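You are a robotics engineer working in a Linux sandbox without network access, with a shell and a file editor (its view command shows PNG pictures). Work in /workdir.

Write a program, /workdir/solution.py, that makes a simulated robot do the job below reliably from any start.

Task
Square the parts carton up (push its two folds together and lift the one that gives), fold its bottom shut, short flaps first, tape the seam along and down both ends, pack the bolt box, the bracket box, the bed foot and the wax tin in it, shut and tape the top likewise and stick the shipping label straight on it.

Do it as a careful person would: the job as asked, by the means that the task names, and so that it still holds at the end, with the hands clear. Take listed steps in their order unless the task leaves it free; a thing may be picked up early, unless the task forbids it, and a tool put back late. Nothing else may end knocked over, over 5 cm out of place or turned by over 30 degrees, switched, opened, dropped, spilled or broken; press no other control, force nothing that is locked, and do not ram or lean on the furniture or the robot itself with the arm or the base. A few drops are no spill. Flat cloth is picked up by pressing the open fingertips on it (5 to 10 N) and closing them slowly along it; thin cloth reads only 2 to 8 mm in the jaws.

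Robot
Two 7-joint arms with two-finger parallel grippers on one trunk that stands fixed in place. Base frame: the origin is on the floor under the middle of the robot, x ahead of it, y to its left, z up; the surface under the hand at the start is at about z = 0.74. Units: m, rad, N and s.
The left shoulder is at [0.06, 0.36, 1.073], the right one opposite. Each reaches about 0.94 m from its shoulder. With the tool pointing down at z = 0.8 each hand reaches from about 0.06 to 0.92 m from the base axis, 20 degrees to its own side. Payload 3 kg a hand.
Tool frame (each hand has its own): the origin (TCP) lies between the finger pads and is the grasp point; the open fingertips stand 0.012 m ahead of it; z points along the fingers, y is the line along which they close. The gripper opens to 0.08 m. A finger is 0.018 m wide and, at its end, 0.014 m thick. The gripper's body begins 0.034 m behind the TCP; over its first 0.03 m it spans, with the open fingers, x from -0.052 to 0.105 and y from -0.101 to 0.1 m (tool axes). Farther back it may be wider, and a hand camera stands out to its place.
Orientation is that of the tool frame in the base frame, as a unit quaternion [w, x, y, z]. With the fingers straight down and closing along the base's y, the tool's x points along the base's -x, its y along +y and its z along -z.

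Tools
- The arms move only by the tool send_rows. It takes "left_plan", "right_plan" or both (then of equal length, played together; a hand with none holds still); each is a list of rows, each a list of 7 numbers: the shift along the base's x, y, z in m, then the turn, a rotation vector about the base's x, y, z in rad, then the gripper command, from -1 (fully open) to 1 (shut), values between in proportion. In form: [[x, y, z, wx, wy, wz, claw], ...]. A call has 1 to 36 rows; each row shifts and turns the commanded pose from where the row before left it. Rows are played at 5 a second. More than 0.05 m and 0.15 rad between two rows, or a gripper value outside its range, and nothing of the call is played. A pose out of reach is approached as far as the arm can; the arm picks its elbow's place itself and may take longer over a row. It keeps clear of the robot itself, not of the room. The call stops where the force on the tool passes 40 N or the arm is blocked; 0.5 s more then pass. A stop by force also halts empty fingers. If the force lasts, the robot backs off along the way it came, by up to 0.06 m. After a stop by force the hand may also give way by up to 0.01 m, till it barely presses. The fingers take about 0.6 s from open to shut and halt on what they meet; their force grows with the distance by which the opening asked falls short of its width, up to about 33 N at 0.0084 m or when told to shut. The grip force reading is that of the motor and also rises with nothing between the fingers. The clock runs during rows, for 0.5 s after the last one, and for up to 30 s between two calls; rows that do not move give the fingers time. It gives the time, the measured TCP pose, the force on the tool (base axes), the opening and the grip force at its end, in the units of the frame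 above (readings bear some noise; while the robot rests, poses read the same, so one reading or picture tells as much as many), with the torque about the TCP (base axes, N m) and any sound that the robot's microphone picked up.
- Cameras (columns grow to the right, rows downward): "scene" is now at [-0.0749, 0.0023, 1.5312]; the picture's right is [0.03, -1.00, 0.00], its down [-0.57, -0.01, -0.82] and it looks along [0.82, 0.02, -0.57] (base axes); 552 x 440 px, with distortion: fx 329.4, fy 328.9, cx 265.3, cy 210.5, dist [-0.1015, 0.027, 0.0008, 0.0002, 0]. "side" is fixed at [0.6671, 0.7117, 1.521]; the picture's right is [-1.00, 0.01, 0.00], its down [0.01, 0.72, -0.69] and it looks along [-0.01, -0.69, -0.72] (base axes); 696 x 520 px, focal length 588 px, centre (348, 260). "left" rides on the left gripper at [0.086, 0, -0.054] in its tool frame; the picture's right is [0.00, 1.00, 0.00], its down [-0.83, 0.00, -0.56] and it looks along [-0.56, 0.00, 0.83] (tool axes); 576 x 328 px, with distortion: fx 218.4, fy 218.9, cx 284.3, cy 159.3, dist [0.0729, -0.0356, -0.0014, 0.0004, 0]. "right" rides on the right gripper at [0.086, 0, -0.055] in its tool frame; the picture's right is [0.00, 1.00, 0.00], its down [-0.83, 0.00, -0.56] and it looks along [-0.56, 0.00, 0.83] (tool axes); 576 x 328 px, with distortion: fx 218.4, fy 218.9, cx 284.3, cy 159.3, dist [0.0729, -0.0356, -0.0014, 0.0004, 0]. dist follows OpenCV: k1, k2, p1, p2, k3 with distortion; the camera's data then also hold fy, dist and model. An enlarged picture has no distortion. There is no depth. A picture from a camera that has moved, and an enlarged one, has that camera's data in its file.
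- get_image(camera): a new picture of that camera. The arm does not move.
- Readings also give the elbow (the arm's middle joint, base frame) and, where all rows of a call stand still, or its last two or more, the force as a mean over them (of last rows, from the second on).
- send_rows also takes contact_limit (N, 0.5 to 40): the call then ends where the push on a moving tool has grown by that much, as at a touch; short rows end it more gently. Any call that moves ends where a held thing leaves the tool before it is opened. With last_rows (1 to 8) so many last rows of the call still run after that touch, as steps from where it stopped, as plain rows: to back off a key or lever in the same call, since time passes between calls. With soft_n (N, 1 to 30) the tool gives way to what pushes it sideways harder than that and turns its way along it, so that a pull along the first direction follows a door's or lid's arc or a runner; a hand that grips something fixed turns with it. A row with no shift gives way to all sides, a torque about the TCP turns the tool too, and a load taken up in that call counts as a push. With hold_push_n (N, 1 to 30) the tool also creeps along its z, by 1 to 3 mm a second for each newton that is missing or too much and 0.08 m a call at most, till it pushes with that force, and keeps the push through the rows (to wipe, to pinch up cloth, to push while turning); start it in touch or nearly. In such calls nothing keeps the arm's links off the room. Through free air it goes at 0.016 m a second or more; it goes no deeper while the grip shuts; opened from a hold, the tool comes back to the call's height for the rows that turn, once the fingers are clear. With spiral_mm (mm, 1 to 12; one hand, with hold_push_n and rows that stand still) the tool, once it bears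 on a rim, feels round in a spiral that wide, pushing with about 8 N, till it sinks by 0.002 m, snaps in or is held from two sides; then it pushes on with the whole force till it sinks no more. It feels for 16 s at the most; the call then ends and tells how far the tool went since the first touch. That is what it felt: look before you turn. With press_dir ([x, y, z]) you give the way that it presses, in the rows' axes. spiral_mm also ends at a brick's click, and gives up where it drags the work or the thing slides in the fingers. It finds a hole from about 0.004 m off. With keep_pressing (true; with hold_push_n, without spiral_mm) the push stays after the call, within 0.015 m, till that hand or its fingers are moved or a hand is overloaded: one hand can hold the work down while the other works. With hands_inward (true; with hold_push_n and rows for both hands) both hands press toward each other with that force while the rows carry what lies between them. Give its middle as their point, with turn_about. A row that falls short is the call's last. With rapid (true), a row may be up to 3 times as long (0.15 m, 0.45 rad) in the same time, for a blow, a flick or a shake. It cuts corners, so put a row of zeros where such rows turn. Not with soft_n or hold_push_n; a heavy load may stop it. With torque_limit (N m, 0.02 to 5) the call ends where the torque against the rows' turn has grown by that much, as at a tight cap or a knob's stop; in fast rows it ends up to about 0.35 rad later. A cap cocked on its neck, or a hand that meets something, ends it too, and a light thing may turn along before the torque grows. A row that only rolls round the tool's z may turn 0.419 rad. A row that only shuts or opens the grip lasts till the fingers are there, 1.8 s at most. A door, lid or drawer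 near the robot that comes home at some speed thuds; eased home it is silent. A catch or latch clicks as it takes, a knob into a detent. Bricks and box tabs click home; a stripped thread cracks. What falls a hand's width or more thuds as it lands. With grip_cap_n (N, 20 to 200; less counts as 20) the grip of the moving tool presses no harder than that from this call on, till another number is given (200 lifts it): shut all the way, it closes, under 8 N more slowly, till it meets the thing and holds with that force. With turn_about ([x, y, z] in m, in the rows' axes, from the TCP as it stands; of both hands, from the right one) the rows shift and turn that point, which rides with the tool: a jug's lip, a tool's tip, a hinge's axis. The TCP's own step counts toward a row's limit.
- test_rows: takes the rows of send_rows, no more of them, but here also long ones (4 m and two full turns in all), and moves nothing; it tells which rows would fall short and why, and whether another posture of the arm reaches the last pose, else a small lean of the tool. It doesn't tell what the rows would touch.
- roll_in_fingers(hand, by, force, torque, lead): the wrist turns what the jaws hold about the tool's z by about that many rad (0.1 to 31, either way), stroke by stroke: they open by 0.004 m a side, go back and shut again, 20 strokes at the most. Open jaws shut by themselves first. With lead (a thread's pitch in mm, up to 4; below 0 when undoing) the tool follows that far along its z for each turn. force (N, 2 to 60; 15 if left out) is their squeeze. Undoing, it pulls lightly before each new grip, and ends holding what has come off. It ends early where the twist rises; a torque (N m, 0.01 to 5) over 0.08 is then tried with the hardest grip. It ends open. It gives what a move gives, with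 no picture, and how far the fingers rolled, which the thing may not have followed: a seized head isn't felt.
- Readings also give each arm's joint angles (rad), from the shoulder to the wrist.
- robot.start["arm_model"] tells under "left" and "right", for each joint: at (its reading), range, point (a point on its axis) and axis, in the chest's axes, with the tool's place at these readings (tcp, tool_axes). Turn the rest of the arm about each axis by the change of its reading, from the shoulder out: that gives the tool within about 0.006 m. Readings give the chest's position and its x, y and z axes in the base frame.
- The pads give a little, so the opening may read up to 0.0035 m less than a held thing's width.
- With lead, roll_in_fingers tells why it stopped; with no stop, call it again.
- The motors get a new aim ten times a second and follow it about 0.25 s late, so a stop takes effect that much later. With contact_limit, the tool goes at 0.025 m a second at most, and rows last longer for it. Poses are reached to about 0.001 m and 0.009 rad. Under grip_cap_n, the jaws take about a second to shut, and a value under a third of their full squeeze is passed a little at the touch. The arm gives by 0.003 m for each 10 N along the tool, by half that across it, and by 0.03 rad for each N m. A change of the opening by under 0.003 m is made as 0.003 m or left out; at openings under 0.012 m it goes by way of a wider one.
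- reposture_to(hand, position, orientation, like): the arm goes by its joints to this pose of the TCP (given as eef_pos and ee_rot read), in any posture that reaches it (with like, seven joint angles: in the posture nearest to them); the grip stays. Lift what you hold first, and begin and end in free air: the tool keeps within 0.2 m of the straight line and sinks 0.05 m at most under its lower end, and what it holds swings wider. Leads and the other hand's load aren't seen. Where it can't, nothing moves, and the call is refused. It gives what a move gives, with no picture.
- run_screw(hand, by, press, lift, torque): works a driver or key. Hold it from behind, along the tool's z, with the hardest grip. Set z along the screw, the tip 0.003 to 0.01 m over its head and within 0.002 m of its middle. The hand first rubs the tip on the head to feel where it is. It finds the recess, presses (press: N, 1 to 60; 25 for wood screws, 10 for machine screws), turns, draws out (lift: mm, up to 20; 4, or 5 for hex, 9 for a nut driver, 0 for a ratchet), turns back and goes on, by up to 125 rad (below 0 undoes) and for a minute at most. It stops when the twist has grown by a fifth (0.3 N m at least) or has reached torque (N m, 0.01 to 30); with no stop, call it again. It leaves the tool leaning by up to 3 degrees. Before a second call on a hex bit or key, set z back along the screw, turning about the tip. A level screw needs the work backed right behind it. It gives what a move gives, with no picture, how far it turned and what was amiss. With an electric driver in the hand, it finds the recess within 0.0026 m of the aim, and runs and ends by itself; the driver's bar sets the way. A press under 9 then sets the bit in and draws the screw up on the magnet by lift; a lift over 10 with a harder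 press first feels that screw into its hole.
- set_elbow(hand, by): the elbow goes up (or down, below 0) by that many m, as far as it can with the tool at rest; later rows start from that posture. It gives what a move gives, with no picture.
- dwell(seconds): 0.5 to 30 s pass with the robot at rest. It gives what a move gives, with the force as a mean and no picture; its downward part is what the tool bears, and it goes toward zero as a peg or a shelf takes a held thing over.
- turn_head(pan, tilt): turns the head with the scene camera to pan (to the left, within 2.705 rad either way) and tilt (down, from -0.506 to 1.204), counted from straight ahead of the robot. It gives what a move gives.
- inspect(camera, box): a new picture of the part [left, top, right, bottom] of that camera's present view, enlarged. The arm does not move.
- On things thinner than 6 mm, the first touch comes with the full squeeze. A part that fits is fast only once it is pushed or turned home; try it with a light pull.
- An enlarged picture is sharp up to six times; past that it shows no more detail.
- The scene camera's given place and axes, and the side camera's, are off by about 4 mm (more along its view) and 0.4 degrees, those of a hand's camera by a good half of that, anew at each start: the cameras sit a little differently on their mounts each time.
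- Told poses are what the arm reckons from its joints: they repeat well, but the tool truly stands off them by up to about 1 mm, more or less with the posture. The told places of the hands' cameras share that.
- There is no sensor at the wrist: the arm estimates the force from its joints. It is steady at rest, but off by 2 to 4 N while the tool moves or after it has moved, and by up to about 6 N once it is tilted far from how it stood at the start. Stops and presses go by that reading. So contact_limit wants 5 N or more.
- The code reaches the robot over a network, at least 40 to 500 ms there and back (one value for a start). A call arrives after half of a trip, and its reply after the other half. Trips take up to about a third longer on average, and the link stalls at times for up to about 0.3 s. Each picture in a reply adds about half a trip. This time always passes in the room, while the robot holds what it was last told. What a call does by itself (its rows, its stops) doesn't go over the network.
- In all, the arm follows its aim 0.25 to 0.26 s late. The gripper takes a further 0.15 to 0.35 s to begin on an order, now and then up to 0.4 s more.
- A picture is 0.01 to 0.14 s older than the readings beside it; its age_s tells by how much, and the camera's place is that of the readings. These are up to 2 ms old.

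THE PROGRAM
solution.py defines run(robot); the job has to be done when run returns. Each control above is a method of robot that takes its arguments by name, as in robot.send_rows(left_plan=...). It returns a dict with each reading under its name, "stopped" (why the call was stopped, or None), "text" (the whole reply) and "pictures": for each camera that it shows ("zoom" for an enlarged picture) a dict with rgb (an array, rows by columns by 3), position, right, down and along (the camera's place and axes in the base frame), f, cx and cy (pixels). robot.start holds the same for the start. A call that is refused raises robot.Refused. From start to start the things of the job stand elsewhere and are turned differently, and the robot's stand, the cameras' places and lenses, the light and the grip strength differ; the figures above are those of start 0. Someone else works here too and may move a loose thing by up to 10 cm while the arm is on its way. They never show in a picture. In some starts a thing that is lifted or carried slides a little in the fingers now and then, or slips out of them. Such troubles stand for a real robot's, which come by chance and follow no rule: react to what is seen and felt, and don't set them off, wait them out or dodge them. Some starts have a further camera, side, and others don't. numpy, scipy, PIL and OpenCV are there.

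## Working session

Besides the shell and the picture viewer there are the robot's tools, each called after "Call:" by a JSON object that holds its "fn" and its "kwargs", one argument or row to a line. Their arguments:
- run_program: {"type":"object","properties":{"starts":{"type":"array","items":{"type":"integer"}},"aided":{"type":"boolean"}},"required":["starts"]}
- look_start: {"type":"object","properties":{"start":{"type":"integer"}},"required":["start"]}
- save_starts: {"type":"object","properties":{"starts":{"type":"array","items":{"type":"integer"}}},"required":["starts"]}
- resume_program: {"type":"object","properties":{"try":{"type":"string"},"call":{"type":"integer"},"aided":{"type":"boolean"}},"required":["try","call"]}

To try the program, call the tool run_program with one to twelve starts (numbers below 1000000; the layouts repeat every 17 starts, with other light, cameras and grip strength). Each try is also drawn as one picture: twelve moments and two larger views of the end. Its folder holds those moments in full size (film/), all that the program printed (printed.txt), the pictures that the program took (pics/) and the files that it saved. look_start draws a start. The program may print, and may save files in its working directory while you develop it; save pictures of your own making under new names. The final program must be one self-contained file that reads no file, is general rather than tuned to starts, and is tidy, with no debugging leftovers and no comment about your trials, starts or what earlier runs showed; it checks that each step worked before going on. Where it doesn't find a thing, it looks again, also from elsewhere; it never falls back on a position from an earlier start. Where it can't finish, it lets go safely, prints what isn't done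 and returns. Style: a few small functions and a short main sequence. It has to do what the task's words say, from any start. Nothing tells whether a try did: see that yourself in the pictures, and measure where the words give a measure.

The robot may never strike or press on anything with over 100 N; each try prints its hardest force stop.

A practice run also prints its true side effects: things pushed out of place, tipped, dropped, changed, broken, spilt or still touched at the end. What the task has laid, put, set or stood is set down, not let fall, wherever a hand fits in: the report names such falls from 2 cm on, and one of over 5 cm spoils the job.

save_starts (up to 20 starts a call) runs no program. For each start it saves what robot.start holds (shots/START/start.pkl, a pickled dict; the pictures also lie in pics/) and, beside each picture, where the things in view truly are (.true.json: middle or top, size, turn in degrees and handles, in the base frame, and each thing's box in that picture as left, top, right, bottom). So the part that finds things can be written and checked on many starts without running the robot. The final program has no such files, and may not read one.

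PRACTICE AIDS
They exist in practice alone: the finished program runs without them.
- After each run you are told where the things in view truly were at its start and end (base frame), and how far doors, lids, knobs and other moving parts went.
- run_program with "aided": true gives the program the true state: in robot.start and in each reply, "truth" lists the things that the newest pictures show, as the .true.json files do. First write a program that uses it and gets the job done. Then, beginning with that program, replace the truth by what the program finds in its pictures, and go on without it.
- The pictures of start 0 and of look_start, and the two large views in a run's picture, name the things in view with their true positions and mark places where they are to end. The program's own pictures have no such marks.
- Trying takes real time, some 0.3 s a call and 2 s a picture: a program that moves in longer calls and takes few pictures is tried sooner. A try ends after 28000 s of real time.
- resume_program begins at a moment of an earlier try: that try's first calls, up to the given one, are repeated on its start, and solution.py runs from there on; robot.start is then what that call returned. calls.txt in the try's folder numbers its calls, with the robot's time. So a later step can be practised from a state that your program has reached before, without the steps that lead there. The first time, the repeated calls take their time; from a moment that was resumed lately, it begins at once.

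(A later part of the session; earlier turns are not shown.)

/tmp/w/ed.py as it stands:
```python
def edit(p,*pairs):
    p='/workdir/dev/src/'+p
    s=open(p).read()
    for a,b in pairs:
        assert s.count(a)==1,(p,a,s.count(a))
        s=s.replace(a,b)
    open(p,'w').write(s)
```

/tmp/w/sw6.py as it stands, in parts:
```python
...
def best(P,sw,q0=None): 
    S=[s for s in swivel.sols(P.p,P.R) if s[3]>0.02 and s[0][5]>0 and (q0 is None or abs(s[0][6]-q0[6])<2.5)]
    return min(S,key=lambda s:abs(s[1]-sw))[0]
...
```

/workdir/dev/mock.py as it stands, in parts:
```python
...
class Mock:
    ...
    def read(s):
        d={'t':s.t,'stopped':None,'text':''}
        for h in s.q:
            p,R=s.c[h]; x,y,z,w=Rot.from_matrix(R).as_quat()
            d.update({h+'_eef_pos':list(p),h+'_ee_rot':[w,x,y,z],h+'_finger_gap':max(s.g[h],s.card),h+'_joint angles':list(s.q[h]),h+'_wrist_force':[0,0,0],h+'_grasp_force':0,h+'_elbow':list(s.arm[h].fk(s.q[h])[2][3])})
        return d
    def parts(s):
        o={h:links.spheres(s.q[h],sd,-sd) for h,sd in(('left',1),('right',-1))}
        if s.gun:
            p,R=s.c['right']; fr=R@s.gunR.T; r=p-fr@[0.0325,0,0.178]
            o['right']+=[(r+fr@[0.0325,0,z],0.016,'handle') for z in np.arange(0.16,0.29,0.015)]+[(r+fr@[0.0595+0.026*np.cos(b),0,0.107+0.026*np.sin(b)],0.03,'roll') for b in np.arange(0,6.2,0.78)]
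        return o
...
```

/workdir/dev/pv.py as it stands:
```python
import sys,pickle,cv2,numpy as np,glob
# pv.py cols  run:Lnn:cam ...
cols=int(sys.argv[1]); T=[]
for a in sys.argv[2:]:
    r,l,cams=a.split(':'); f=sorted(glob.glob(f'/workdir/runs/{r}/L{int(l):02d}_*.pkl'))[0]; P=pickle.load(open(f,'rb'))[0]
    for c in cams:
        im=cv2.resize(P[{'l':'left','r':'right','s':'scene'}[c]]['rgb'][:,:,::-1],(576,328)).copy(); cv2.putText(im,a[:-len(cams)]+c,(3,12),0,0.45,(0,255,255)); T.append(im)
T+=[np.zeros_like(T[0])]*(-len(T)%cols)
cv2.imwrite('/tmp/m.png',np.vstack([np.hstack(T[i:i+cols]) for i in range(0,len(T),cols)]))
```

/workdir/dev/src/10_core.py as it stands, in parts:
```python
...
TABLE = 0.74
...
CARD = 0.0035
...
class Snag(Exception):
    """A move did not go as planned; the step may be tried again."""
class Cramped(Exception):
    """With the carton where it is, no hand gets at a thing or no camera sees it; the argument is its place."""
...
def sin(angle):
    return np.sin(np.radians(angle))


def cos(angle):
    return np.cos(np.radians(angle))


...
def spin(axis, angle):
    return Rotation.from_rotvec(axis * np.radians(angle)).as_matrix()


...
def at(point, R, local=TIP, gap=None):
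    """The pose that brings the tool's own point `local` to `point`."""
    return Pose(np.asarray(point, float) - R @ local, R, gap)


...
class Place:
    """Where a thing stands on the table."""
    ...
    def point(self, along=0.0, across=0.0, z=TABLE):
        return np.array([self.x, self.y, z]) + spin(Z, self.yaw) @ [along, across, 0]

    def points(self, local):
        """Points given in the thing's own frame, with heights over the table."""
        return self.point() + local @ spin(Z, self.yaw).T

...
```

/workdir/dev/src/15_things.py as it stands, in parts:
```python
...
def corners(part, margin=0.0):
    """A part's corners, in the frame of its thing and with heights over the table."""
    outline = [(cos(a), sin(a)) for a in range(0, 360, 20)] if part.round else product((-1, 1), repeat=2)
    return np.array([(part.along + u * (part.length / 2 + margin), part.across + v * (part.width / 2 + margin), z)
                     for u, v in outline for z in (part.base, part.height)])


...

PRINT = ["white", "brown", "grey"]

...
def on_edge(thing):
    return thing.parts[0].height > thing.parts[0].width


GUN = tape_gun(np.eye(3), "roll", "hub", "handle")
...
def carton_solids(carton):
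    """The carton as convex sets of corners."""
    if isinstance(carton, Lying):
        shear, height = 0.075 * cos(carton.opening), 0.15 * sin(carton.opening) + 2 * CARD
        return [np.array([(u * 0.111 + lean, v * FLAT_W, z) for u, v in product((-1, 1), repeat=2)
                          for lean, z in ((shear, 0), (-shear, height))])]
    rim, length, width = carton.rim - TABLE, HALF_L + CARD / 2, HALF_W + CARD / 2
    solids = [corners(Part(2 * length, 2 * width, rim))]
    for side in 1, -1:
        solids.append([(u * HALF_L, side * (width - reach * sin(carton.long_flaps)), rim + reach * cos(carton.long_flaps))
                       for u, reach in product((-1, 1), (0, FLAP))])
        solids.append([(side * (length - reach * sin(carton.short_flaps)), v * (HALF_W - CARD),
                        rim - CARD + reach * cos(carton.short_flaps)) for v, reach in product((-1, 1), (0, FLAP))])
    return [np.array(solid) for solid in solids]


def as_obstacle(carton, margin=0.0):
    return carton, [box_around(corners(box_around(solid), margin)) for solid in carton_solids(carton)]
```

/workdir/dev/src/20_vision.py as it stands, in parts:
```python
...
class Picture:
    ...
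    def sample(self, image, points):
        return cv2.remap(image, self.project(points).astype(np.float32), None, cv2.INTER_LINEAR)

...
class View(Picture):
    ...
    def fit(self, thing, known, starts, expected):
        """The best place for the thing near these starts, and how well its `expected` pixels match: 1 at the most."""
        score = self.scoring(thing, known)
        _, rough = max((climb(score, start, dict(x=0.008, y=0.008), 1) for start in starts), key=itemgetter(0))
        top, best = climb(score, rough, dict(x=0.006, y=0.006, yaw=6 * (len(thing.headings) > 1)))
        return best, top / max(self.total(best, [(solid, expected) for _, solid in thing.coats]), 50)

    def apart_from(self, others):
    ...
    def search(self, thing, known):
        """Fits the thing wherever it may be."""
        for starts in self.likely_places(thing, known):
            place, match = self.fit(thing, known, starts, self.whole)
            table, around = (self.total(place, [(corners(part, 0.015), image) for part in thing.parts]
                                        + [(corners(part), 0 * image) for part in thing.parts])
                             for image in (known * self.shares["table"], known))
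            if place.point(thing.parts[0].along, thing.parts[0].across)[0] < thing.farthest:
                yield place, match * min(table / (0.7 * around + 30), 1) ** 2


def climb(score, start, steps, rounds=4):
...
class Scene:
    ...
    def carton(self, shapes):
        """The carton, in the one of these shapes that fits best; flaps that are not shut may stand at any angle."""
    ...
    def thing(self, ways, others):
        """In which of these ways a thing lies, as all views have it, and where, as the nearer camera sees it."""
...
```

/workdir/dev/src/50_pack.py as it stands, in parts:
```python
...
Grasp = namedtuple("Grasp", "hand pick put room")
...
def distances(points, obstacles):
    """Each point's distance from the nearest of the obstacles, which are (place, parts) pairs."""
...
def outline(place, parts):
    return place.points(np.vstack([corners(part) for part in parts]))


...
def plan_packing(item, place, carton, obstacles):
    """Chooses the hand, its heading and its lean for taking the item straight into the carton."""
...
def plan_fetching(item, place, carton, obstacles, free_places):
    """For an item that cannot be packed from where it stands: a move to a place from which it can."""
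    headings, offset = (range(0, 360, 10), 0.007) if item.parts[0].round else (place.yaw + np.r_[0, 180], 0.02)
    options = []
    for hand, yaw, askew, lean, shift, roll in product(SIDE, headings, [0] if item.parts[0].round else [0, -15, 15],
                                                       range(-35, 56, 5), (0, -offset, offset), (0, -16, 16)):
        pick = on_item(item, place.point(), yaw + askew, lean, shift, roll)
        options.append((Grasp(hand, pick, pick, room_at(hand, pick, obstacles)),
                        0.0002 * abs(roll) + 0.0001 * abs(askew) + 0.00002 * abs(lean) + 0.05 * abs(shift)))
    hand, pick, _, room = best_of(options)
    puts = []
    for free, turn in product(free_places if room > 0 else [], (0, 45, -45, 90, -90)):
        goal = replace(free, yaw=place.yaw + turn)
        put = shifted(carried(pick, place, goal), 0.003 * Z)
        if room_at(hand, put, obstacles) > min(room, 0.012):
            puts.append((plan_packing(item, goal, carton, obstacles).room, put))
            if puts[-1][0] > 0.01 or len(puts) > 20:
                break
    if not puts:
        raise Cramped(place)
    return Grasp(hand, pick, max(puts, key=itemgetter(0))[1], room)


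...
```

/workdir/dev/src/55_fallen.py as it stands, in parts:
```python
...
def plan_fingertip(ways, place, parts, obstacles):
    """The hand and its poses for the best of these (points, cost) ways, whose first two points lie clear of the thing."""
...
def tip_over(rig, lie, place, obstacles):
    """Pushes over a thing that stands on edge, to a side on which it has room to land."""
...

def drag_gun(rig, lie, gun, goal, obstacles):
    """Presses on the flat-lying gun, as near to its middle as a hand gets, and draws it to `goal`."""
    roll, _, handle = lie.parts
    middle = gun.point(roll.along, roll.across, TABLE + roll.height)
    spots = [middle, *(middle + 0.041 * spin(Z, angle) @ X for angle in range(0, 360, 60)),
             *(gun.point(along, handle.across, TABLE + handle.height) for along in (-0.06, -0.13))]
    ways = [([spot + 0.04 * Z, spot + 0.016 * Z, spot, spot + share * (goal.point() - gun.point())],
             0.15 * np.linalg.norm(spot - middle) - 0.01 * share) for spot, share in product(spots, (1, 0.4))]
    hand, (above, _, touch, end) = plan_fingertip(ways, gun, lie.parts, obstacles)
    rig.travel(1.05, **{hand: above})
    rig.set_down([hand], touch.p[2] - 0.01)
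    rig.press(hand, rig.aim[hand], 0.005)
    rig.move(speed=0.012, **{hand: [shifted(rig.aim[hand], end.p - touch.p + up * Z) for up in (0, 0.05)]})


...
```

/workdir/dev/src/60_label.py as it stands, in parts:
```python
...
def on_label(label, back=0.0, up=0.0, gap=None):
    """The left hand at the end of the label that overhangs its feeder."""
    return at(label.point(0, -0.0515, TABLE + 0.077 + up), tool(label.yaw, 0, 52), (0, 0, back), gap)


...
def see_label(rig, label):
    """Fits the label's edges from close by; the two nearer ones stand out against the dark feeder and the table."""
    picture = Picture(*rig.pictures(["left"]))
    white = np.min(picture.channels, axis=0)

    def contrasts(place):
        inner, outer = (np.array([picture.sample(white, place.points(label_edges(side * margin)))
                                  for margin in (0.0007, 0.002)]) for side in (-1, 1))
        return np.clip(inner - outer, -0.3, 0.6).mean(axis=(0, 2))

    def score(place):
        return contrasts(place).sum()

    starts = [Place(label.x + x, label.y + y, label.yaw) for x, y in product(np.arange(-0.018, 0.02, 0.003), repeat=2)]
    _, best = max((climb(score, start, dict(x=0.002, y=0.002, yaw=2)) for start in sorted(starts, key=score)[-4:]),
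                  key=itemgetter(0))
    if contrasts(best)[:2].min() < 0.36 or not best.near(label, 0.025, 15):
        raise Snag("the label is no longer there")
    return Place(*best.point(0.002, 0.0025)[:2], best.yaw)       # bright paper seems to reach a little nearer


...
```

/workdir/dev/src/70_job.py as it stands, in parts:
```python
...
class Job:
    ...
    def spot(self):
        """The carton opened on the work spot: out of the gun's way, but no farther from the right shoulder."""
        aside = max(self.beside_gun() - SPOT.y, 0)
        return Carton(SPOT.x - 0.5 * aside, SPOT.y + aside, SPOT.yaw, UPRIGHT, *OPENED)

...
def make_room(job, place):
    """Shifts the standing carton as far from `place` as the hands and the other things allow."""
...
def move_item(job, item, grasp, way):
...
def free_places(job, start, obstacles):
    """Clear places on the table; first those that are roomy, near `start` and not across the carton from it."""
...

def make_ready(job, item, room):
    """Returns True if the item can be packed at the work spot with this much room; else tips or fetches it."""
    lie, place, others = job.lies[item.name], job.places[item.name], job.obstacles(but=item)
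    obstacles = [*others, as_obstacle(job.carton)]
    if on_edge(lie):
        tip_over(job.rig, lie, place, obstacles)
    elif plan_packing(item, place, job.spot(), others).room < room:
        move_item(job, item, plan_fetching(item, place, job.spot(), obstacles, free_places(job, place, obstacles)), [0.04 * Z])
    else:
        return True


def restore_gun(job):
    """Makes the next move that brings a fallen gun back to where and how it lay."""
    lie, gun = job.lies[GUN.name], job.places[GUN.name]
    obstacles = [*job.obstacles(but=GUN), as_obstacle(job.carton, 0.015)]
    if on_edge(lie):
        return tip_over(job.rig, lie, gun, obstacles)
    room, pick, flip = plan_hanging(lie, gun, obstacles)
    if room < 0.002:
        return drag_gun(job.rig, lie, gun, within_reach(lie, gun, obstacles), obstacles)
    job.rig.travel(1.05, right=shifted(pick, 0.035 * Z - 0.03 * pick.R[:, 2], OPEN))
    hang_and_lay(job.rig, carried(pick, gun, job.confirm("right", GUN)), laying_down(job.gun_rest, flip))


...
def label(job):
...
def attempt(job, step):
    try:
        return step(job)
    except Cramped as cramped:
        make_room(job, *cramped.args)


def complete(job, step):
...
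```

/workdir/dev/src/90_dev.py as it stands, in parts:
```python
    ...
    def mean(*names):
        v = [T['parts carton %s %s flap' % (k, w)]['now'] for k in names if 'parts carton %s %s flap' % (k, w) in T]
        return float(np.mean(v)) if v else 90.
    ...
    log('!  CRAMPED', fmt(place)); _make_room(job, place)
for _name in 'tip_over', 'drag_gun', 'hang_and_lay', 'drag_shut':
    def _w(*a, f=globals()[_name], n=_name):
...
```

```bash
cd /workdir; for d in runs/0[56]*_start*; do grep -H -E 'label e|take_label|near shipping' $d/log.txt 2>/dev/null | sed 's/runs.//; s/.log.txt//; s/  */ /g' | cut -c1-120; done; echo; grep -E 'STOP (break_open|square_up)' runs/0[4-6]*/log.txt | cut -c1-120; ls -d runs/0[4-6]*_start*/ | while read d; do grep -l break_open $d/log.txt; done | wc -l
```

```text
052_start19: near shipping label moved -1,2,0 e-2.7,0.8,0.0
052_start19:.714.0 #303 take_label/gr l F-2,2,9 e0,-0,4 g6.0
052_start21: near shipping label moved 6,2,6 e3.1,0.0,4.0
052_start21:.729.8 #328 take_label/gr l F-2,-1,19 e1,0,11 g4.6
052_start25: near shipping label moved 2,10,0 e-3.7,2.8,-0.2
052_start25:.700.6 #318 take_label/gr l F-4,-3,8 e0,-0,4 g4.9
052_start26: near shipping label moved -8,7,2 e-4.7,5.8,1.2
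052_start26:.753.0 #342 take_label/gr l F0,0,9 e-0,-0,5 g3.6
052_start28: near shipping label moved 8,7,2 e-1.0,8.5,0.5
052_start28:.659.2 #314 take_label/gr l F-2,-2,13 e-0,-1,6 g5.7
052_start29: near shipping label moved -3,-4,0 e0.3,-0.5,-0.8
052_start29:.683.3 #288 take_label/gr l F2,1,14 e1,-0,9 g4.1
052_start31: near shipping label moved -6,7,2 e-6.7,5.8,2.2
052_start31:.709.2 #337 take_label/gr l F1,2,8 e0,-0,4 g3.4
052_start33: near shipping label moved 3,0,1 e2.6,1.0,-0.2
052_start33:.692.3 #313 take_label/gr l F-2,0,8 e-1,1,7 g5.6
058_start23: near shipping label moved -4,4,-1 e-2.0,0.8,0.0
058_start23:.649.5 #293 take_label/gr l F0,0,11 e-0,-1,5 g5.6
058_start32: near shipping label moved -5,2,1 e-2.0,1.8,0.8
058_start32:.613.9 #280 take_label/gr l F2,0,6 e1,1,5 g6.5
058_start34: near shipping label moved -4,9,2 e-8.9,6.3,2.0
058_start34:.851.9 #377 take_label/gr l F-2,2,12 e-0,-0,4 g2.3
058_start35: near shipping label moved -1,7,4 e-3.2,5.5,2.8
058_start35:.703.8 #306 take_label/gr l F-3,2,12 e1,-1,9 g4.2
058_start36: near shipping label moved -2,2,-1 e-1.2,0.8,-0.8
058_start36:.901.7 #414 take_label/gr l F-1,4,12 e-1,0,7 g5.1
058_start39: near shipping label None 
058_start39: near shipping label None 
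058_start39: near shipping label None 
058_start39: near shipping label moved 6,0,-1 e2.0,0.0,0.0
058_start39:.913.5 #390 take_label/gr l F-3,1,13 e-1,-0,6 g6.8
058_start40: near shipping label moved -3,6,2 e-3.2,3.8,2.2
058_start40:.613.7 #284 take_label/gr l F0,0,9 e0,-0,4 g5.7
062_start42: label e1.7,-4.0,-1.2 m1.01
062_start42:! STOP take_label 1329 call 335 stopped in row 1 (left hand): the force on the tool passed its limit at 40 N
062_start42:.683.3 #335 take_label/gr l F0,2,5 e0,0,0 g0.4
062_start42: label e1.7,-4.0,0.0 m1.03
062_start42:.707.9 #348 take_label/gr l F-11,0,19 e-0,-1,12 g3.3
062_start43: label e2.5,-0.5,0.0 m1.05
062_start43:.1080.9 #448 take_label/gr l F-2,4,19 e1,-0,10 g5.0
062_start44: label e2.5,1.3,0.0 m1.38
062_start44:.700.8 #336 take_label/gr l F-4,-3,19 e-0,0,11 g3.6
062_start48: label e2.8,1.3,0.2 m1.17
062_start48:.671.4 #326 take_label/gr l F-6,2,12 e-1,-0,7 g6.3
062_start49: label e-1.2,1.2,-0.2 m1.20
062_start49:.859.6 #373 take_label/gr l F-3,2,16 e0,0,9 g4.4
062_start50: label e0.2,2.4,-0.5 m1.55
062_start50:.1065.6 #506 take_label/gr l F0,-1,7 e-0,-0,5 g5.7

runs/058_start23/log.txt:!  STOP square_up 658 call 28 a hand fell short of its aim
runs/058_start30/log.txt:!  STOP break_open 625 call 27 stopped in row 7 (left hand): the force on the tool passed its l
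runs/062_start43/log.txt:!  STOP break_open 677 call 28 stopped in row 8 (left hand): the force on the tool passed its l
runs/062_start43/log.txt:!  STOP square_up 701 call 45 stopped in row 3 (left hand): the force on the tool passed its li
runs/062_start50/log.txt:!  STOP break_open 677 call 42 stopped in row 10 (right hand): the force on the tool passed its
42
```

```bash
cd /workdir; python3 dev/pv.py 3 062_start42:51:l 062_start42:53:l 062_start42:54:l; grep -E '^ *(28|45|335|348)\b' runs/062_start43/calls.txt | cut -c1-300 | head; ls runs/062_start43
```

```text
28 57.4 s send_rows
45 98.3 s send_rows
335 811.5 s get_image
348 842.9 s send_rows
L01_lay_out.pkl
L02_lay_out.pkl
L03_lay_out.pkl
L04_gather.pkl
L05_gather.pkl
L06_gather.pkl
L07_square.pkl
L08_square.pkl
L09_square.pkl
L10_square.pkl
L11_square.pkl
L12_stand.pkl
L13_shut.pkl
L14_shut.pkl
L15_tape.pkl
L16_tape.pkl
L17_tape.pkl
L18_tape.pkl
L19_tape.pkl
L20_tape.pkl
L21_tape.pkl
L22_tape.pkl
L23_tape.pkl
L24_tape.pkl
L25_tape.pkl
L26_tape.pkl
L27_tape.pkl
L28_tape.pkl
L29_tape.pkl
L30_tape.pkl
L31_tape.pkl
L32_tape.pkl
L33_tape.pkl
L34_tape.pkl
L35_tape.pkl
L36_tape.pkl
L37_tape.pkl
L38_tape.pkl
L39_turn.pkl
L40_turn.pkl
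L41_spread.pkl
L42_spread.pkl
L43_spread.pkl
L44_packbol.pkl
L45_packbol.pkl
L46_packbol.pkl
L47_packbra.pkl
L48_packbra.pkl
L49_packbra.pkl
L50_packbed.pkl
L51_packbed.pkl
L52_packbed.pkl
L53_packwax.pkl
L54_packwax.pkl
L55_packwax.pkl
L56_shut.pkl
L57_shut.pkl
L58_tape.pkl
L59_tape.pkl
L60_tape.pkl
L61_tape.pkl
L62_tape.pkl
L63_tape.pkl
L64_tape.pkl
L65_tape.pkl
L66_label.pkl
L67_label.pkl
L68_label.pkl
L69_label.pkl
calls.txt
film
film.png
log.txt
pics
printed.txt
solution.py
```

View /tmp/m.png

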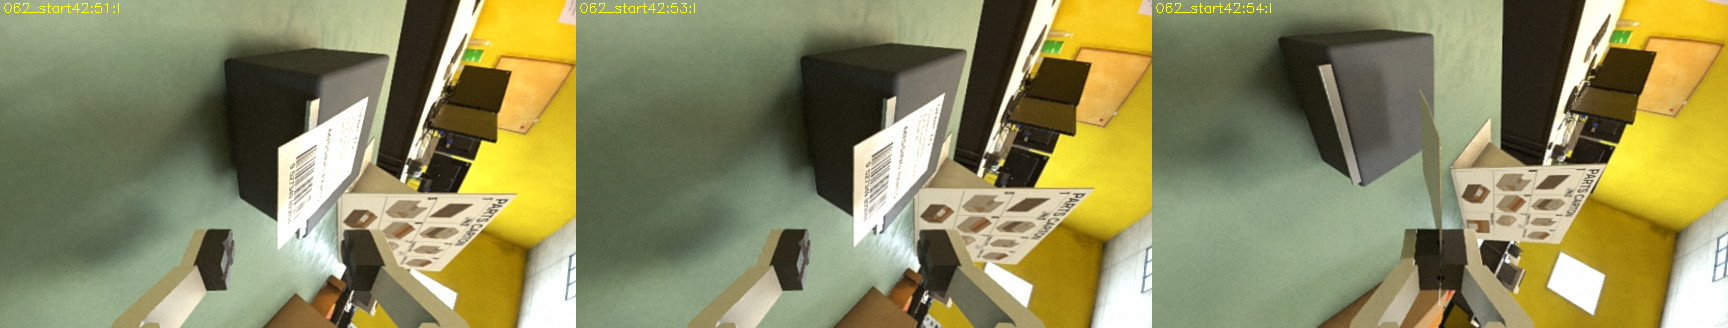

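```bash
cd /workdir/dev/src; python3 - <<'E'
exec(open('/tmp/w/ed.py').read())
edit('15_things.py',('PRINT = ["white", "brown", "grey"]','PRINT = ["white", "brown", "grey", "metal"]'),
 ('''        shear, height = 0.075 * cos(carton.opening), 0.15 * sin(carton.opening) + 2 * CARD
''','''        opening = min(carton.opening, 110)
        shear, height = 0.075 * cos(opening), 0.15 * sin(opening) + 2 * CARD
'''))
edit('20_vision.py',('''            if place.point(thing.parts[0].along, thing.parts[0].across)[0] < thing.farthest:
                yield place, match * min(table / (0.7 * around + 30), 1) ** 2
''','''            if place.point(thing.parts[0].along, thing.parts[0].across)[0] < thing.farthest:
                in_view = self.sample(self.whole, place.points(thing.coats[0][1])[None]).mean()
                yield place, in_view * match * min(table / (0.7 * around + 30), 1) ** 2
'''))
edit('60_label.py',('''    return Place(*best.point(0.002, 0.0025)[:2], best.yaw)       # bright paper seems to reach a little nearer
''','''    return best
'''),('at(label.point(0, -0.0515, TABLE + 0.077 + up)','at(label.point(0, -0.053, TABLE + 0.077 + up)'))
edit('55_fallen.py',('''def drag_gun(rig, lie, gun, goal, obstacles):
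    """Presses on the flat-lying gun, as near to its middle as a hand gets, and draws it to `goal`."""
    roll, _, handle = lie.parts
    middle = gun.point(roll.along, roll.across, TABLE + roll.height)
    spots = [middle, *(middle + 0.041 * spin(Z, angle) @ X for angle in range(0, 360, 60)),
             *(gun.point(along, handle.across, TABLE + handle.height) for along in (-0.06, -0.13))]
    ways = [([spot + 0.04 * Z, spot + 0.016 * Z, spot, spot + share * (goal.point() - gun.point())],
             0.15 * np.linalg.norm(spot - middle) - 0.01 * share) for spot, share in product(spots, (1, 0.4))]
    hand, (above, _, touch, end) = plan_fingertip(ways, gun, lie.parts, obstacles)
''','''def upper_spots(lie):
    """Points on top of a flat-lying thing on which a fingertip can press, its middle first."""
    main, handle = lie.parts[0], lie.parts[-1]
    if lie.name == GUN.name:
        spots = [*corners(main._replace(round=True), -0.012)[1::6],
                 *((along, handle.across, handle.height) for along in (-0.06, -0.13))]
    else:
        spots = corners(main, -0.007)[1::2]
    return np.array([(main.along, main.across, main.height), *spots])


def drag(rig, lie, place, goal, obstacles):
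    """Presses on a flat-lying thing, as near to its middle as a hand gets, and draws it to `goal`."""
    spots = place.points(upper_spots(lie))
    ways = [([spot + 0.04 * Z, spot + 0.016 * Z, spot, spot + share * (goal.point() - place.point())],
             0.15 * np.linalg.norm(spot - spots[0]) - 0.01 * share) for spot, share in product(spots, (1, 0.4))]
    hand, (above, _, touch, end) = plan_fingertip(ways, place, lie.parts, obstacles)
'''))
edit('70_job.py',('drag_gun(job.rig','drag(job.rig'),
('''def make_ready(job, item, room):
    """Returns True if the item can be packed at the work spot with this much room; else tips or fetches it."""
    lie, place, others = job.lies[item.name], job.places[item.name], job.obstacles(but=item)
    obstacles = [*others, as_obstacle(job.carton)]
    if on_edge(lie):
        tip_over(job.rig, lie, place, obstacles)
    elif plan_packing(item, place, job.spot(), others).room < room:
        move_item(job, item, plan_fetching(item, place, job.spot(), obstacles, free_places(job, place, obstacles)), [0.04 * Z])
    else:
        return True
''','''def make_ready(job, item, room):
    """Returns True if the item can be packed at the work spot with this much room; else tips, fetches or drags it."""
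    lie, place, others = job.lies[item.name], job.places[item.name], job.obstacles(but=item)
    obstacles, nearer = [*others, as_obstacle(job.carton)], replace(place, x=place.x - 0.05)
    if on_edge(lie):
        tip_over(job.rig, lie, place, obstacles)
    elif plan_packing(item, place, job.spot(), others).room >= room:
        return True
    elif grasp := plan_fetching(item, place, job.spot(), obstacles, free_places(job, place, obstacles)):
        move_item(job, item, grasp, [0.04 * Z])
    elif place.x > 0.88 and distances(outline(nearer, lie.parts), obstacles).min() > 0.005:
        drag(job.rig, lie, place, nearer, obstacles)
    else:
        raise Cramped(place)
'''),
('''        make_room(job, *cramped.args)
''','''        make_room(job, *cramped.args)
        raise Snag("no hand gets at a thing") from cramped
'''))
edit('50_pack.py',('''    if not puts:
        raise Cramped(place)
    return Grasp(hand, pick, max(puts, key=itemgetter(0))[1], room)
''','''    return Grasp(hand, pick, max(puts, key=itemgetter(0))[1], room) if puts else None
'''),('''a move to a place from which it can."""''','''a move, if any, to a place from which it can."""'''))
edit('90_dev.py',("'drag_gun'","'drag'"))
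E
cd /workdir; cat > dev/t14.py <<'E'

FIRST, LAST = 0, 2
E
dev/mk t14.py; sed -n 36,40p runs/062_start51/calls.txt; grep -n "label.point\|0.0515" dev/src/60_label.py
```

```text
36 62.9 s send_rows
37 63.1 s get_image
38 63.4 s get_image
39 68.8 s send_rows
40 75.3 s send_rows
11:    return at(label.point(0, -0.053, TABLE + 0.077 + up), tool(label.yaw, 0, 52), (0, 0, back), gap)
```

Call:
{"fn": "resume_program", "kwargs": {
  "try": "062_start51",
  "call": 36,
  "aided": true
}}

```text
start 51: the program ran to its end; ended at 141 s after 37 calls; force stops 1, the hardest at 40 N; side effects: none; picture: runs/063_start51/film.png
truly, at the start (base frame, m): parts carton middle [0.671, 0.064, 0.742], turned -86.0 degrees; bolt box middle [0.893, 0.164, 0.756], turned 136.0 degrees; parts carton inside top [0.627, 0.061, 0.818], turned -86.0 degrees; bracket box middle [0.895, -0.18, 0.757], turned -3.0 degrees; bed foot middle [0.67, 0.346, 0.758], turned 161.0 degrees; wax tin middle [0.79, -0.465, 0.752], turned -170.0 degrees; shipping label middle [0.8, 0.323, 0.815], turned -74.0 degrees; parts carton back bottom flap middle [0.593, -0.091, 0.751], turned to 0.0 degrees (shut 90.0, open 0.0); parts carton left bottom flap middle [0.584, 0.094, 0.748], turned to 0.0 degrees (shut 90.0, open 0.0); parts carton front bottom flap middle [0.583, 0.059, 0.742], turned to 0.0 degrees (shut 90.0, open 0.0); parts carton back wall middle [0.681, -0.085, 0.751], turned to 178.0 degrees (shut 90.0, open 0.0); parts carton left wall middle [0.669, 0.1, 0.748], turned to 2.0 degrees (shut 90.0, open 0.0); red tape gun middle [0.764, -0.321, 0.769], turned 10.0 degrees; parts carton back top flap middle [0.77, -0.079, 0.751], turned to 0.0 degrees (shut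 90.0, open 0.0); parts carton left top flap middle [0.754, 0.105, 0.748], turned to 0.0 degrees (shut 90.0, open 0.0)
truly, at the end (base frame, m): parts carton middle [0.618, 0.037, 0.742], turned -90.0 degrees; bolt box middle [0.707, 0.456, 0.756], turned 113.0 degrees; parts carton inside top [0.574, 0.037, 0.818], turned -90.0 degrees; bracket box middle [0.654, -0.498, 0.757], turned -49.0 degrees; bed foot middle [0.67, 0.346, 0.758], turned 161.0 degrees; wax tin middle [0.79, -0.465, 0.752], turned -170.0 degrees; shipping label middle [0.799, 0.324, 0.815], turned -75.0 degrees
truly, parts that move: parts carton back bottom flap turns from 90 (shut) to 0 (open) degrees: 0 at the start, 0 to 0 on the way, 0 at the end; parts carton left bottom flap turns from 90 (shut) to 0 (open) degrees: 0 at the start, 0 to 0 on the way, 0 at the end; parts carton front bottom flap turns from 90 (shut) to 0 (open) degrees: 0 at the start, 0 to 0.3 on the way, 0.3 at the end; parts carton back wall turns from 90 (shut) to 0 (open) degrees: 178 at the start, 178 to 178 on the way, 178 at the end; parts carton left wall turns from 90 (shut) to 0 (open) degrees: 2 at the start, 2 to 2 on the way, 2 at the end; parts carton back top flap turns from 90 (shut) to 0 (open) degrees: 0 at the start, 0 to 0 on the way, 0 at the end; parts carton left top flap turns from 90 (shut) to 0 (open) degrees: 0 at the start, 0 to 0 on the way, 0 at the end; parts carton front top flap turns from 90 (shut) to 0 (open) degrees: 0 at the start, 0 to 0 on the way, -0 at the end
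```

```bash
cd /workdir; dev/lg 1 zzz
```

```text
16:01:49
== 063_start51
 64.8 #3 L01 lay_out x0.618 y-0.038 ya90 op0
 saw op0 e-3,-0,0.0
 saw op0 e-3,-0,0.0
! drag x0.970 y0.169 ya135 x0.920 y0.169 ya135
. 78.2 #6 drag/pr l F1,2,8 e0,0,5 g0.0
 87.4 #10 L02 gather x0.618 y-0.038 ya90 op0 | bolt box 0.936,0.178,0.756 y133 t0
 saw op0 e-2,-0,0.0
 grasp bolt box l y-38>-38 d-29>-29 roll16 r3 to [0.683 0.471 0.775]
 92.8 #12 L03 gather* x0.618 y-0.038 ya90 op2
 near bolt box moved -1,5,3 e-2.7,0.5,1.2
. 94.9 #13 grip_item l F1,1,30 e-2,2,23 g79.9 r0.09
! STOP grip_item 1162 call 14 stopped in row 1 (left hand): the force on the tool passed its limit at 40 N (the readings are from after the stop); the commanded pose is now the measured one
. 95.6 #14 grip_item/gr l F1,2,0 e0,0,0 g64.1
! SNAG Snag stopped in row 1 (left hand): the force on the tool passed its limit at 40 N (the readings are from after the stop); the commanded pose is now the measured one
. 99.1 #16 back_off/gr l F0,0,-1 e-0,0,-2 g71.8
.102.3 #18 back_off/gr r F0,0,-1 e-0,0,-0 g79.7
108.1 #22 L04 gather x0.618 y-0.038 ya90 op0 | bolt box 0.938,0.172,0.756 y143 t0
 saw op0 e-3,-1,0.0
 grasp bolt box l y-24>-69 d-33>-33 roll16 r8 to [0.691 0.478 0.775]
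114.4 #24 L05 gather* x0.618 y-0.038 ya90 op2
 near bolt box moved 2,2,-2 e-1.7,0.0,1.0
.119.2 #26 grip_item/gr l F0,2,3 e-0,-1,1 g51.8
119.2 #27 L06 gather* x0.618 y-0.038 ya90 op2
 near bolt box moved -3,-2,8 e-7.5,1.0,1.2
.130.6 #32 carry/gr l F0,1,-2 e0,-0,0 g69.7
140.4 #37 L07 gather x0.618 y-0.038 ya90 op0 | bolt box 0.707,0.456,0.756 y113 t0
 saw op0 e-3,-0,0.0
DONE t=140
```

```bash
cd /workdir; dev/mk t0.py; (timeout 3000 python3 /tmp/w/f3.py '062_start4[2489]/L*' '062_start5[012]/L*' '058_start3[4-7]/L*' > /tmp/w/f3.out 2>&1 &)
```

```text
(no output)
```

Call:
{"fn": "run_program", "kwargs": {
  "starts": [53,54,55,56,57,58,59,60,61,62,63,64],
  "aided": true
}}

```text
start 53: the program ran to its end; ended at 947 s after 410 calls; force stops 0; side effects: none; picture: runs/064_start53/film.png
truly, at the start (base frame, m): parts carton middle [0.674, 0.247, 0.742], turned -91.0 degrees; bolt box middle [0.626, 0.468, 0.756], turned 110.0 degrees; parts carton inside top [0.63, 0.248, 0.818], turned -91.0 degrees; bracket box middle [0.912, -0.375, 0.757], turned -136.0 degrees; bed foot middle [0.733, 0.545, 0.758], turned 10.0 degrees; wax tin middle [0.68, -0.401, 0.752], turned -62.0 degrees; shipping label middle [0.856, 0.38, 0.815], turned -90.0 degrees; parts carton left bottom flap middle [0.59, 0.284, 0.748], turned to 0.0 degrees (shut 90.0, open 0.0); parts carton front bottom flap middle [0.585, 0.249, 0.742], turned to 0.0 degrees (shut 90.0, open 0.0); parts carton left wall middle [0.675, 0.282, 0.748], turned to 2.0 degrees (shut 90.0, open 0.0); parts carton left top flap middle [0.76, 0.28, 0.748], turned to 0.0 degrees (shut 90.0, open 0.0); parts carton back bottom flap middle [0.582, 0.099, 0.751], turned to 0.0 degrees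 (shut 90.0, open 0.0); parts carton front top flap middle [0.763, 0.245, 0.742], turned to 0.0 degrees (shut 90.0, open 0.0); parts carton back wall middle [0.671, 0.097, 0.751], turned to 178.0 degrees (shut 90.0, open 0.0); red tape gun middle [0.764, -0.221, 0.769], turned 10.0 degrees; label feeder middle [0.886, 0.38, 0.777], turned -90.0 degrees
truly, at the end (base frame, m): parts carton middle [0.602, -0.016, 0.792], turned 135.0 degrees; bolt box middle [0.67, 0.058, 0.759], turned 44.0 degrees; parts carton inside top [0.656, 0.038, 0.748], turned 135.0 degrees; bracket box middle [0.671, 0.056, 0.792], turned -136.0 degrees; bed foot middle [0.62, 0.009, 0.761], turned -20.0 degrees; wax tin middle [0.618, 0.007, 0.792], turned -62.0 degrees; shipping label middle [0.633, 0.0, 0.845], turned -135.0 degrees; parts carton right top flap middle [0.603, 0.093, 0.836], turned to 95.1 degrees (shut 90.0, open 0.0); parts carton front top flap middle [0.629, 0.01, 0.843], turned to 90.3 degrees (shut 90.0, open 0.0); parts carton back top flap middle [0.679, 0.069, 0.843], turned to 90.2 degrees (shut 90.0, open 0.0); parts carton left top flap middle [0.705, -0.013, 0.838], turned to 91.1 degrees (shut 90.0, open 0.0); parts carton right wall middle [0.575, 0.119, 0.792], turned to 87.6 degrees (shut 90.0, open 0.0)
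truly, parts that move: parts carton left bottom flap turns from 90 (shut) to 0 (open) degrees: 0 at the start, 0 to 152.3 on the way, 89.7 at the end; parts carton front bottom flap turns from 90 (shut) to 0 (open) degrees: 0 at the start, -1.4 to 90.4 on the way, 90 at the end; parts carton left wall turns from 90 (shut) to 0 (open) degrees: 2 at the start, 2 to 135.1 on the way, 87.6 at the end; parts carton left top flap turns from 90 (shut) to 0 (open) degrees: 0 at the start, -77.1 to 158.7 on the way, 91.1 at the end; parts carton back bottom flap turns from 90 (shut) to 0 (open) degrees: 0 at the start, -2.2 to 90.6 on the way, 90 at the end; parts carton front top flap turns from 90 (shut) to 0 (open) degrees: 0 at the start, -112.4 to 90.4 on the way, 90.3 at the end; parts carton back wall turns from 90 (shut) to 0 (open) degrees: 178 at the start, 45 to 178 on the way, 92.4 at the end; parts carton back top flap turns from 90 (shut) to 0 (open) degrees: 0 at the start, -116 to 90.5 on the way, 90.2 at the end

start 54: the program ran to its end; ended at 778 s after 392 calls; force stops 0; side effects: none; picture: runs/064_start54/film.png
truly, at the start (base frame, m): parts carton middle [0.715, 0.095, 0.742], turned -90.0 degrees; bolt box middle [0.756, 0.483, 0.756], turned 42.0 degrees; parts carton inside top [0.67, 0.095, 0.818], turned -90.0 degrees; bracket box middle [0.839, -0.41, 0.757], turned 16.0 degrees; bed foot middle [0.892, 0.223, 0.758], turned 115.0 degrees; wax tin middle [0.715, -0.484, 0.752], turned 119.0 degrees; shipping label middle [0.856, 0.33, 0.815], turned -90.0 degrees; parts carton back bottom flap middle [0.626, -0.055, 0.751], turned to 0.0 degrees (shut 90.0, open 0.0); parts carton back wall middle [0.715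, -0.055, 0.751], turned to 178.0 degrees (shut 90.0, open 0.0); parts carton front bottom flap middle [0.626, 0.095, 0.742], turned to 0.0 degrees (shut 90.0, open 0.0); parts carton left bottom flap middle [0.63, 0.13, 0.748], turned to 0.0 degrees (shut 90.0, open 0.0); red tape gun middle [0.764, -0.271, 0.769], turned 10.0 degrees; parts carton back top flap middle [0.804, -0.055, 0.751], turned to 0.0 degrees (shut 90.0, open 0.0); parts carton left wall middle [0.715, 0.13, 0.748], turned to 2.0 degrees (shut 90.0, open 0.0); label feeder middle [0.886, 0.33, 0.777], turned -90.0 degrees; parts carton left top flap middle [0.8, 0.13, 0.748], turned to 0.0 degrees (shut 90.0, open 0.0)
truly, at the end (base frame, m): parts carton middle [0.606, -0.018, 0.792], turned 136.0 degrees; bolt box middle [0.677, 0.059, 0.759], turned 46.0 degrees; parts carton inside top [0.66, 0.037, 0.748], turned 136.0 degrees; bracket box middle [0.679, 0.061, 0.792], turned 47.0 degrees; bed foot middle [0.625, 0.005, 0.761], turned 177.0 degrees; wax tin middle [0.623, 0.006, 0.792], turned 92.0 degrees; shipping label middle [0.64, 0.014, 0.845], turned -133.0 degrees; parts carton right top flap middle [0.606, 0.092, 0.837], turned to 93.7 degrees (shut 90.0, open 0.0); parts carton front top flap middle [0.633, 0.01, 0.843], turned to 90.3 degrees (shut 90.0, open 0.0); parts carton back top flap middle [0.682, 0.07, 0.843], turned to 90.3 degrees (shut 90.0, open 0.0); parts carton left top flap middle [0.71, -0.013, 0.839], turned to 90.3 degrees (shut 90.0, open 0.0); parts carton right wall middle [0.577, 0.117, 0.792], turned to 87.5 degrees (shut 90.0, open 0.0)
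truly, parts that move: parts carton back bottom flap turns from 90 (shut) to 0 (open) degrees: 0 at the start, -2.4 to 90.5 on the way, 90 at the end; parts carton back wall turns from 90 (shut) to 0 (open) degrees: 178 at the start, 45 to 178 on the way, 92.5 at the end; parts carton front bottom flap turns from 90 (shut) to 0 (open) degrees: 0 at the start, -1.3 to 90.4 on the way, 90 at the end; parts carton left bottom flap turns from 90 (shut) to 0 (open) degrees: 0 at the start, 0 to 155.3 on the way, 89.7 at the end; parts carton back top flap turns from 90 (shut) to 0 (open) degrees: 0 at the start, -114.9 to 90.4 on the way, 90.3 at the end; parts carton left wall turns from 90 (shut) to 0 (open) degrees: 2 at the start, 2 to 135.1 on the way, 87.5 at the end; parts carton left top flap turns from 90 (shut) to 0 (open) degrees: 0 at the start, -77.5 to 158.9 on the way, 90.3 at the end; parts carton front top flap turns from 90 (shut) to 0 (open) degrees: 0 at the start, -115.8 to 90.4 on the way, 90.3 at the end

start 55: the program ran to its end; ended at 872 s after 424 calls; force stops 0; side effects: none; picture: runs/064_start55/film.png
truly, at the start (base frame, m): bolt box middle [0.626, 0.283, 0.756], turned -10.0 degrees; parts carton inside top [0.656, 0.096, 0.818], turned -93.0 degrees; bracket box middle [0.864, -0.425, 0.757], turned 6.0 degrees; bed foot middle [0.877, 0.049, 0.758], turned 10.0 degrees; wax tin middle [0.737, -0.444, 0.752], turned -89.0 degrees; shipping label middle [0.834, 0.309, 0.815], turned -112.0 degrees; parts carton left bottom flap middle [0.617, 0.133, 0.748], turned to 0.0 degrees (shut 90.0, open 0.0); parts carton front bottom flap middle [0.612, 0.099, 0.742], turned to 0.0 degrees (shut 90.0, open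 0.0); parts carton right bottom flap middle [0.606, -0.086, 0.744], turned to -0.0 degrees (shut 90.0, open 0.0); parts carton back bottom flap middle [0.604, -0.051, 0.751], turned to 0.0 degrees (shut 90.0, open 0.0); parts carton left wall middle [0.702, 0.129, 0.748], turned to 2.0 degrees (shut 90.0, open 0.0); parts carton right wall middle [0.691, -0.091, 0.744], turned to 2.0 degrees (shut 90.0, open 0.0); parts carton back wall middle [0.693, -0.056, 0.751], turned to 178.0 degrees (shut 90.0, open 0.0); parts carton left top flap middle [0.787, 0.125, 0.748], turned to 0.0 degrees (shut 90.0, open 0.0); red tape gun middle [0.764, -0.271, 0.769], turned 10.0 degrees; parts carton right top flap middle [0.776, -0.095, 0.744], turned to -0.0 degrees (shut 90.0, open 0.0)
truly, at the end (base frame, m): parts carton middle [0.607, -0.008, 0.792], turned 133.0 degrees; bolt box middle [0.679, 0.072, 0.759], turned -137.0 degrees; parts carton inside top [0.663, 0.045, 0.748], turned 133.0 degrees; bracket box middle [0.685, 0.07, 0.792], turned 43.0 degrees; bed foot middle [0.628, 0.019, 0.761], turned -127.0 degrees; wax tin middle [0.628, 0.019, 0.792], turned -105.0 degrees; shipping label middle [0.64, 0.021, 0.845], turned -135.0 degrees; parts carton right top flap middle [0.611, 0.102, 0.835], turned to 95.8 degrees (shut 90.0, open 0.0); parts carton front top flap middle [0.635, 0.018, 0.843], turned to 90.3 degrees (shut 90.0, open 0.0); parts carton back top flap middle [0.687, 0.076, 0.843], turned to 90.3 degrees (shut 90.0, open 0.0); parts carton left top flap middle [0.71, -0.007, 0.839], turned to 90.0 degrees (shut 90.0, open 0.0); parts carton right wall middle [0.584, 0.129, 0.792], turned to 87.6 degrees (shut 90.0, open 0.0)
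truly, parts that move: parts carton left bottom flap turns from 90 (shut) to 0 (open) degrees: 0 at the start, 0 to 150.8 on the way, 89.7 at the end; parts carton front bottom flap turns from 90 (shut) to 0 (open) degrees: 0 at the start, -1.4 to 90.4 on the way, 90 at the end; parts carton right bottom flap turns from 90 (shut) to 0 (open) degrees: -0 at the start, -0 to 171.8 on the way, 93.4 at the end; parts carton back bottom flap turns from 90 (shut) to 0 (open) degrees: 0 at the start, -2.4 to 90.5 on the way, 90 at the end; parts carton left wall turns from 90 (shut) to 0 (open) degrees: 2 at the start, 2 to 135.1 on the way, 87.6 at the end; parts carton right wall turns from 90 (shut) to 0 (open) degrees: 2 at the start, 2 to 135.1 on the way, 87.6 at the end; parts carton back wall turns from 90 (shut) to 0 (open) degrees: 178 at the start, 45 to 178 on the way, 92.4 at the end; parts carton left top flap turns from 90 (shut) to 0 (open) degrees: 0 at the start, -77.4 to 155.3 on the way, 90 at the end

start 56: the program ran to its end; ended at 770 s after 349 calls; force stops 0; side effects: none; picture: runs/064_start56/film.png
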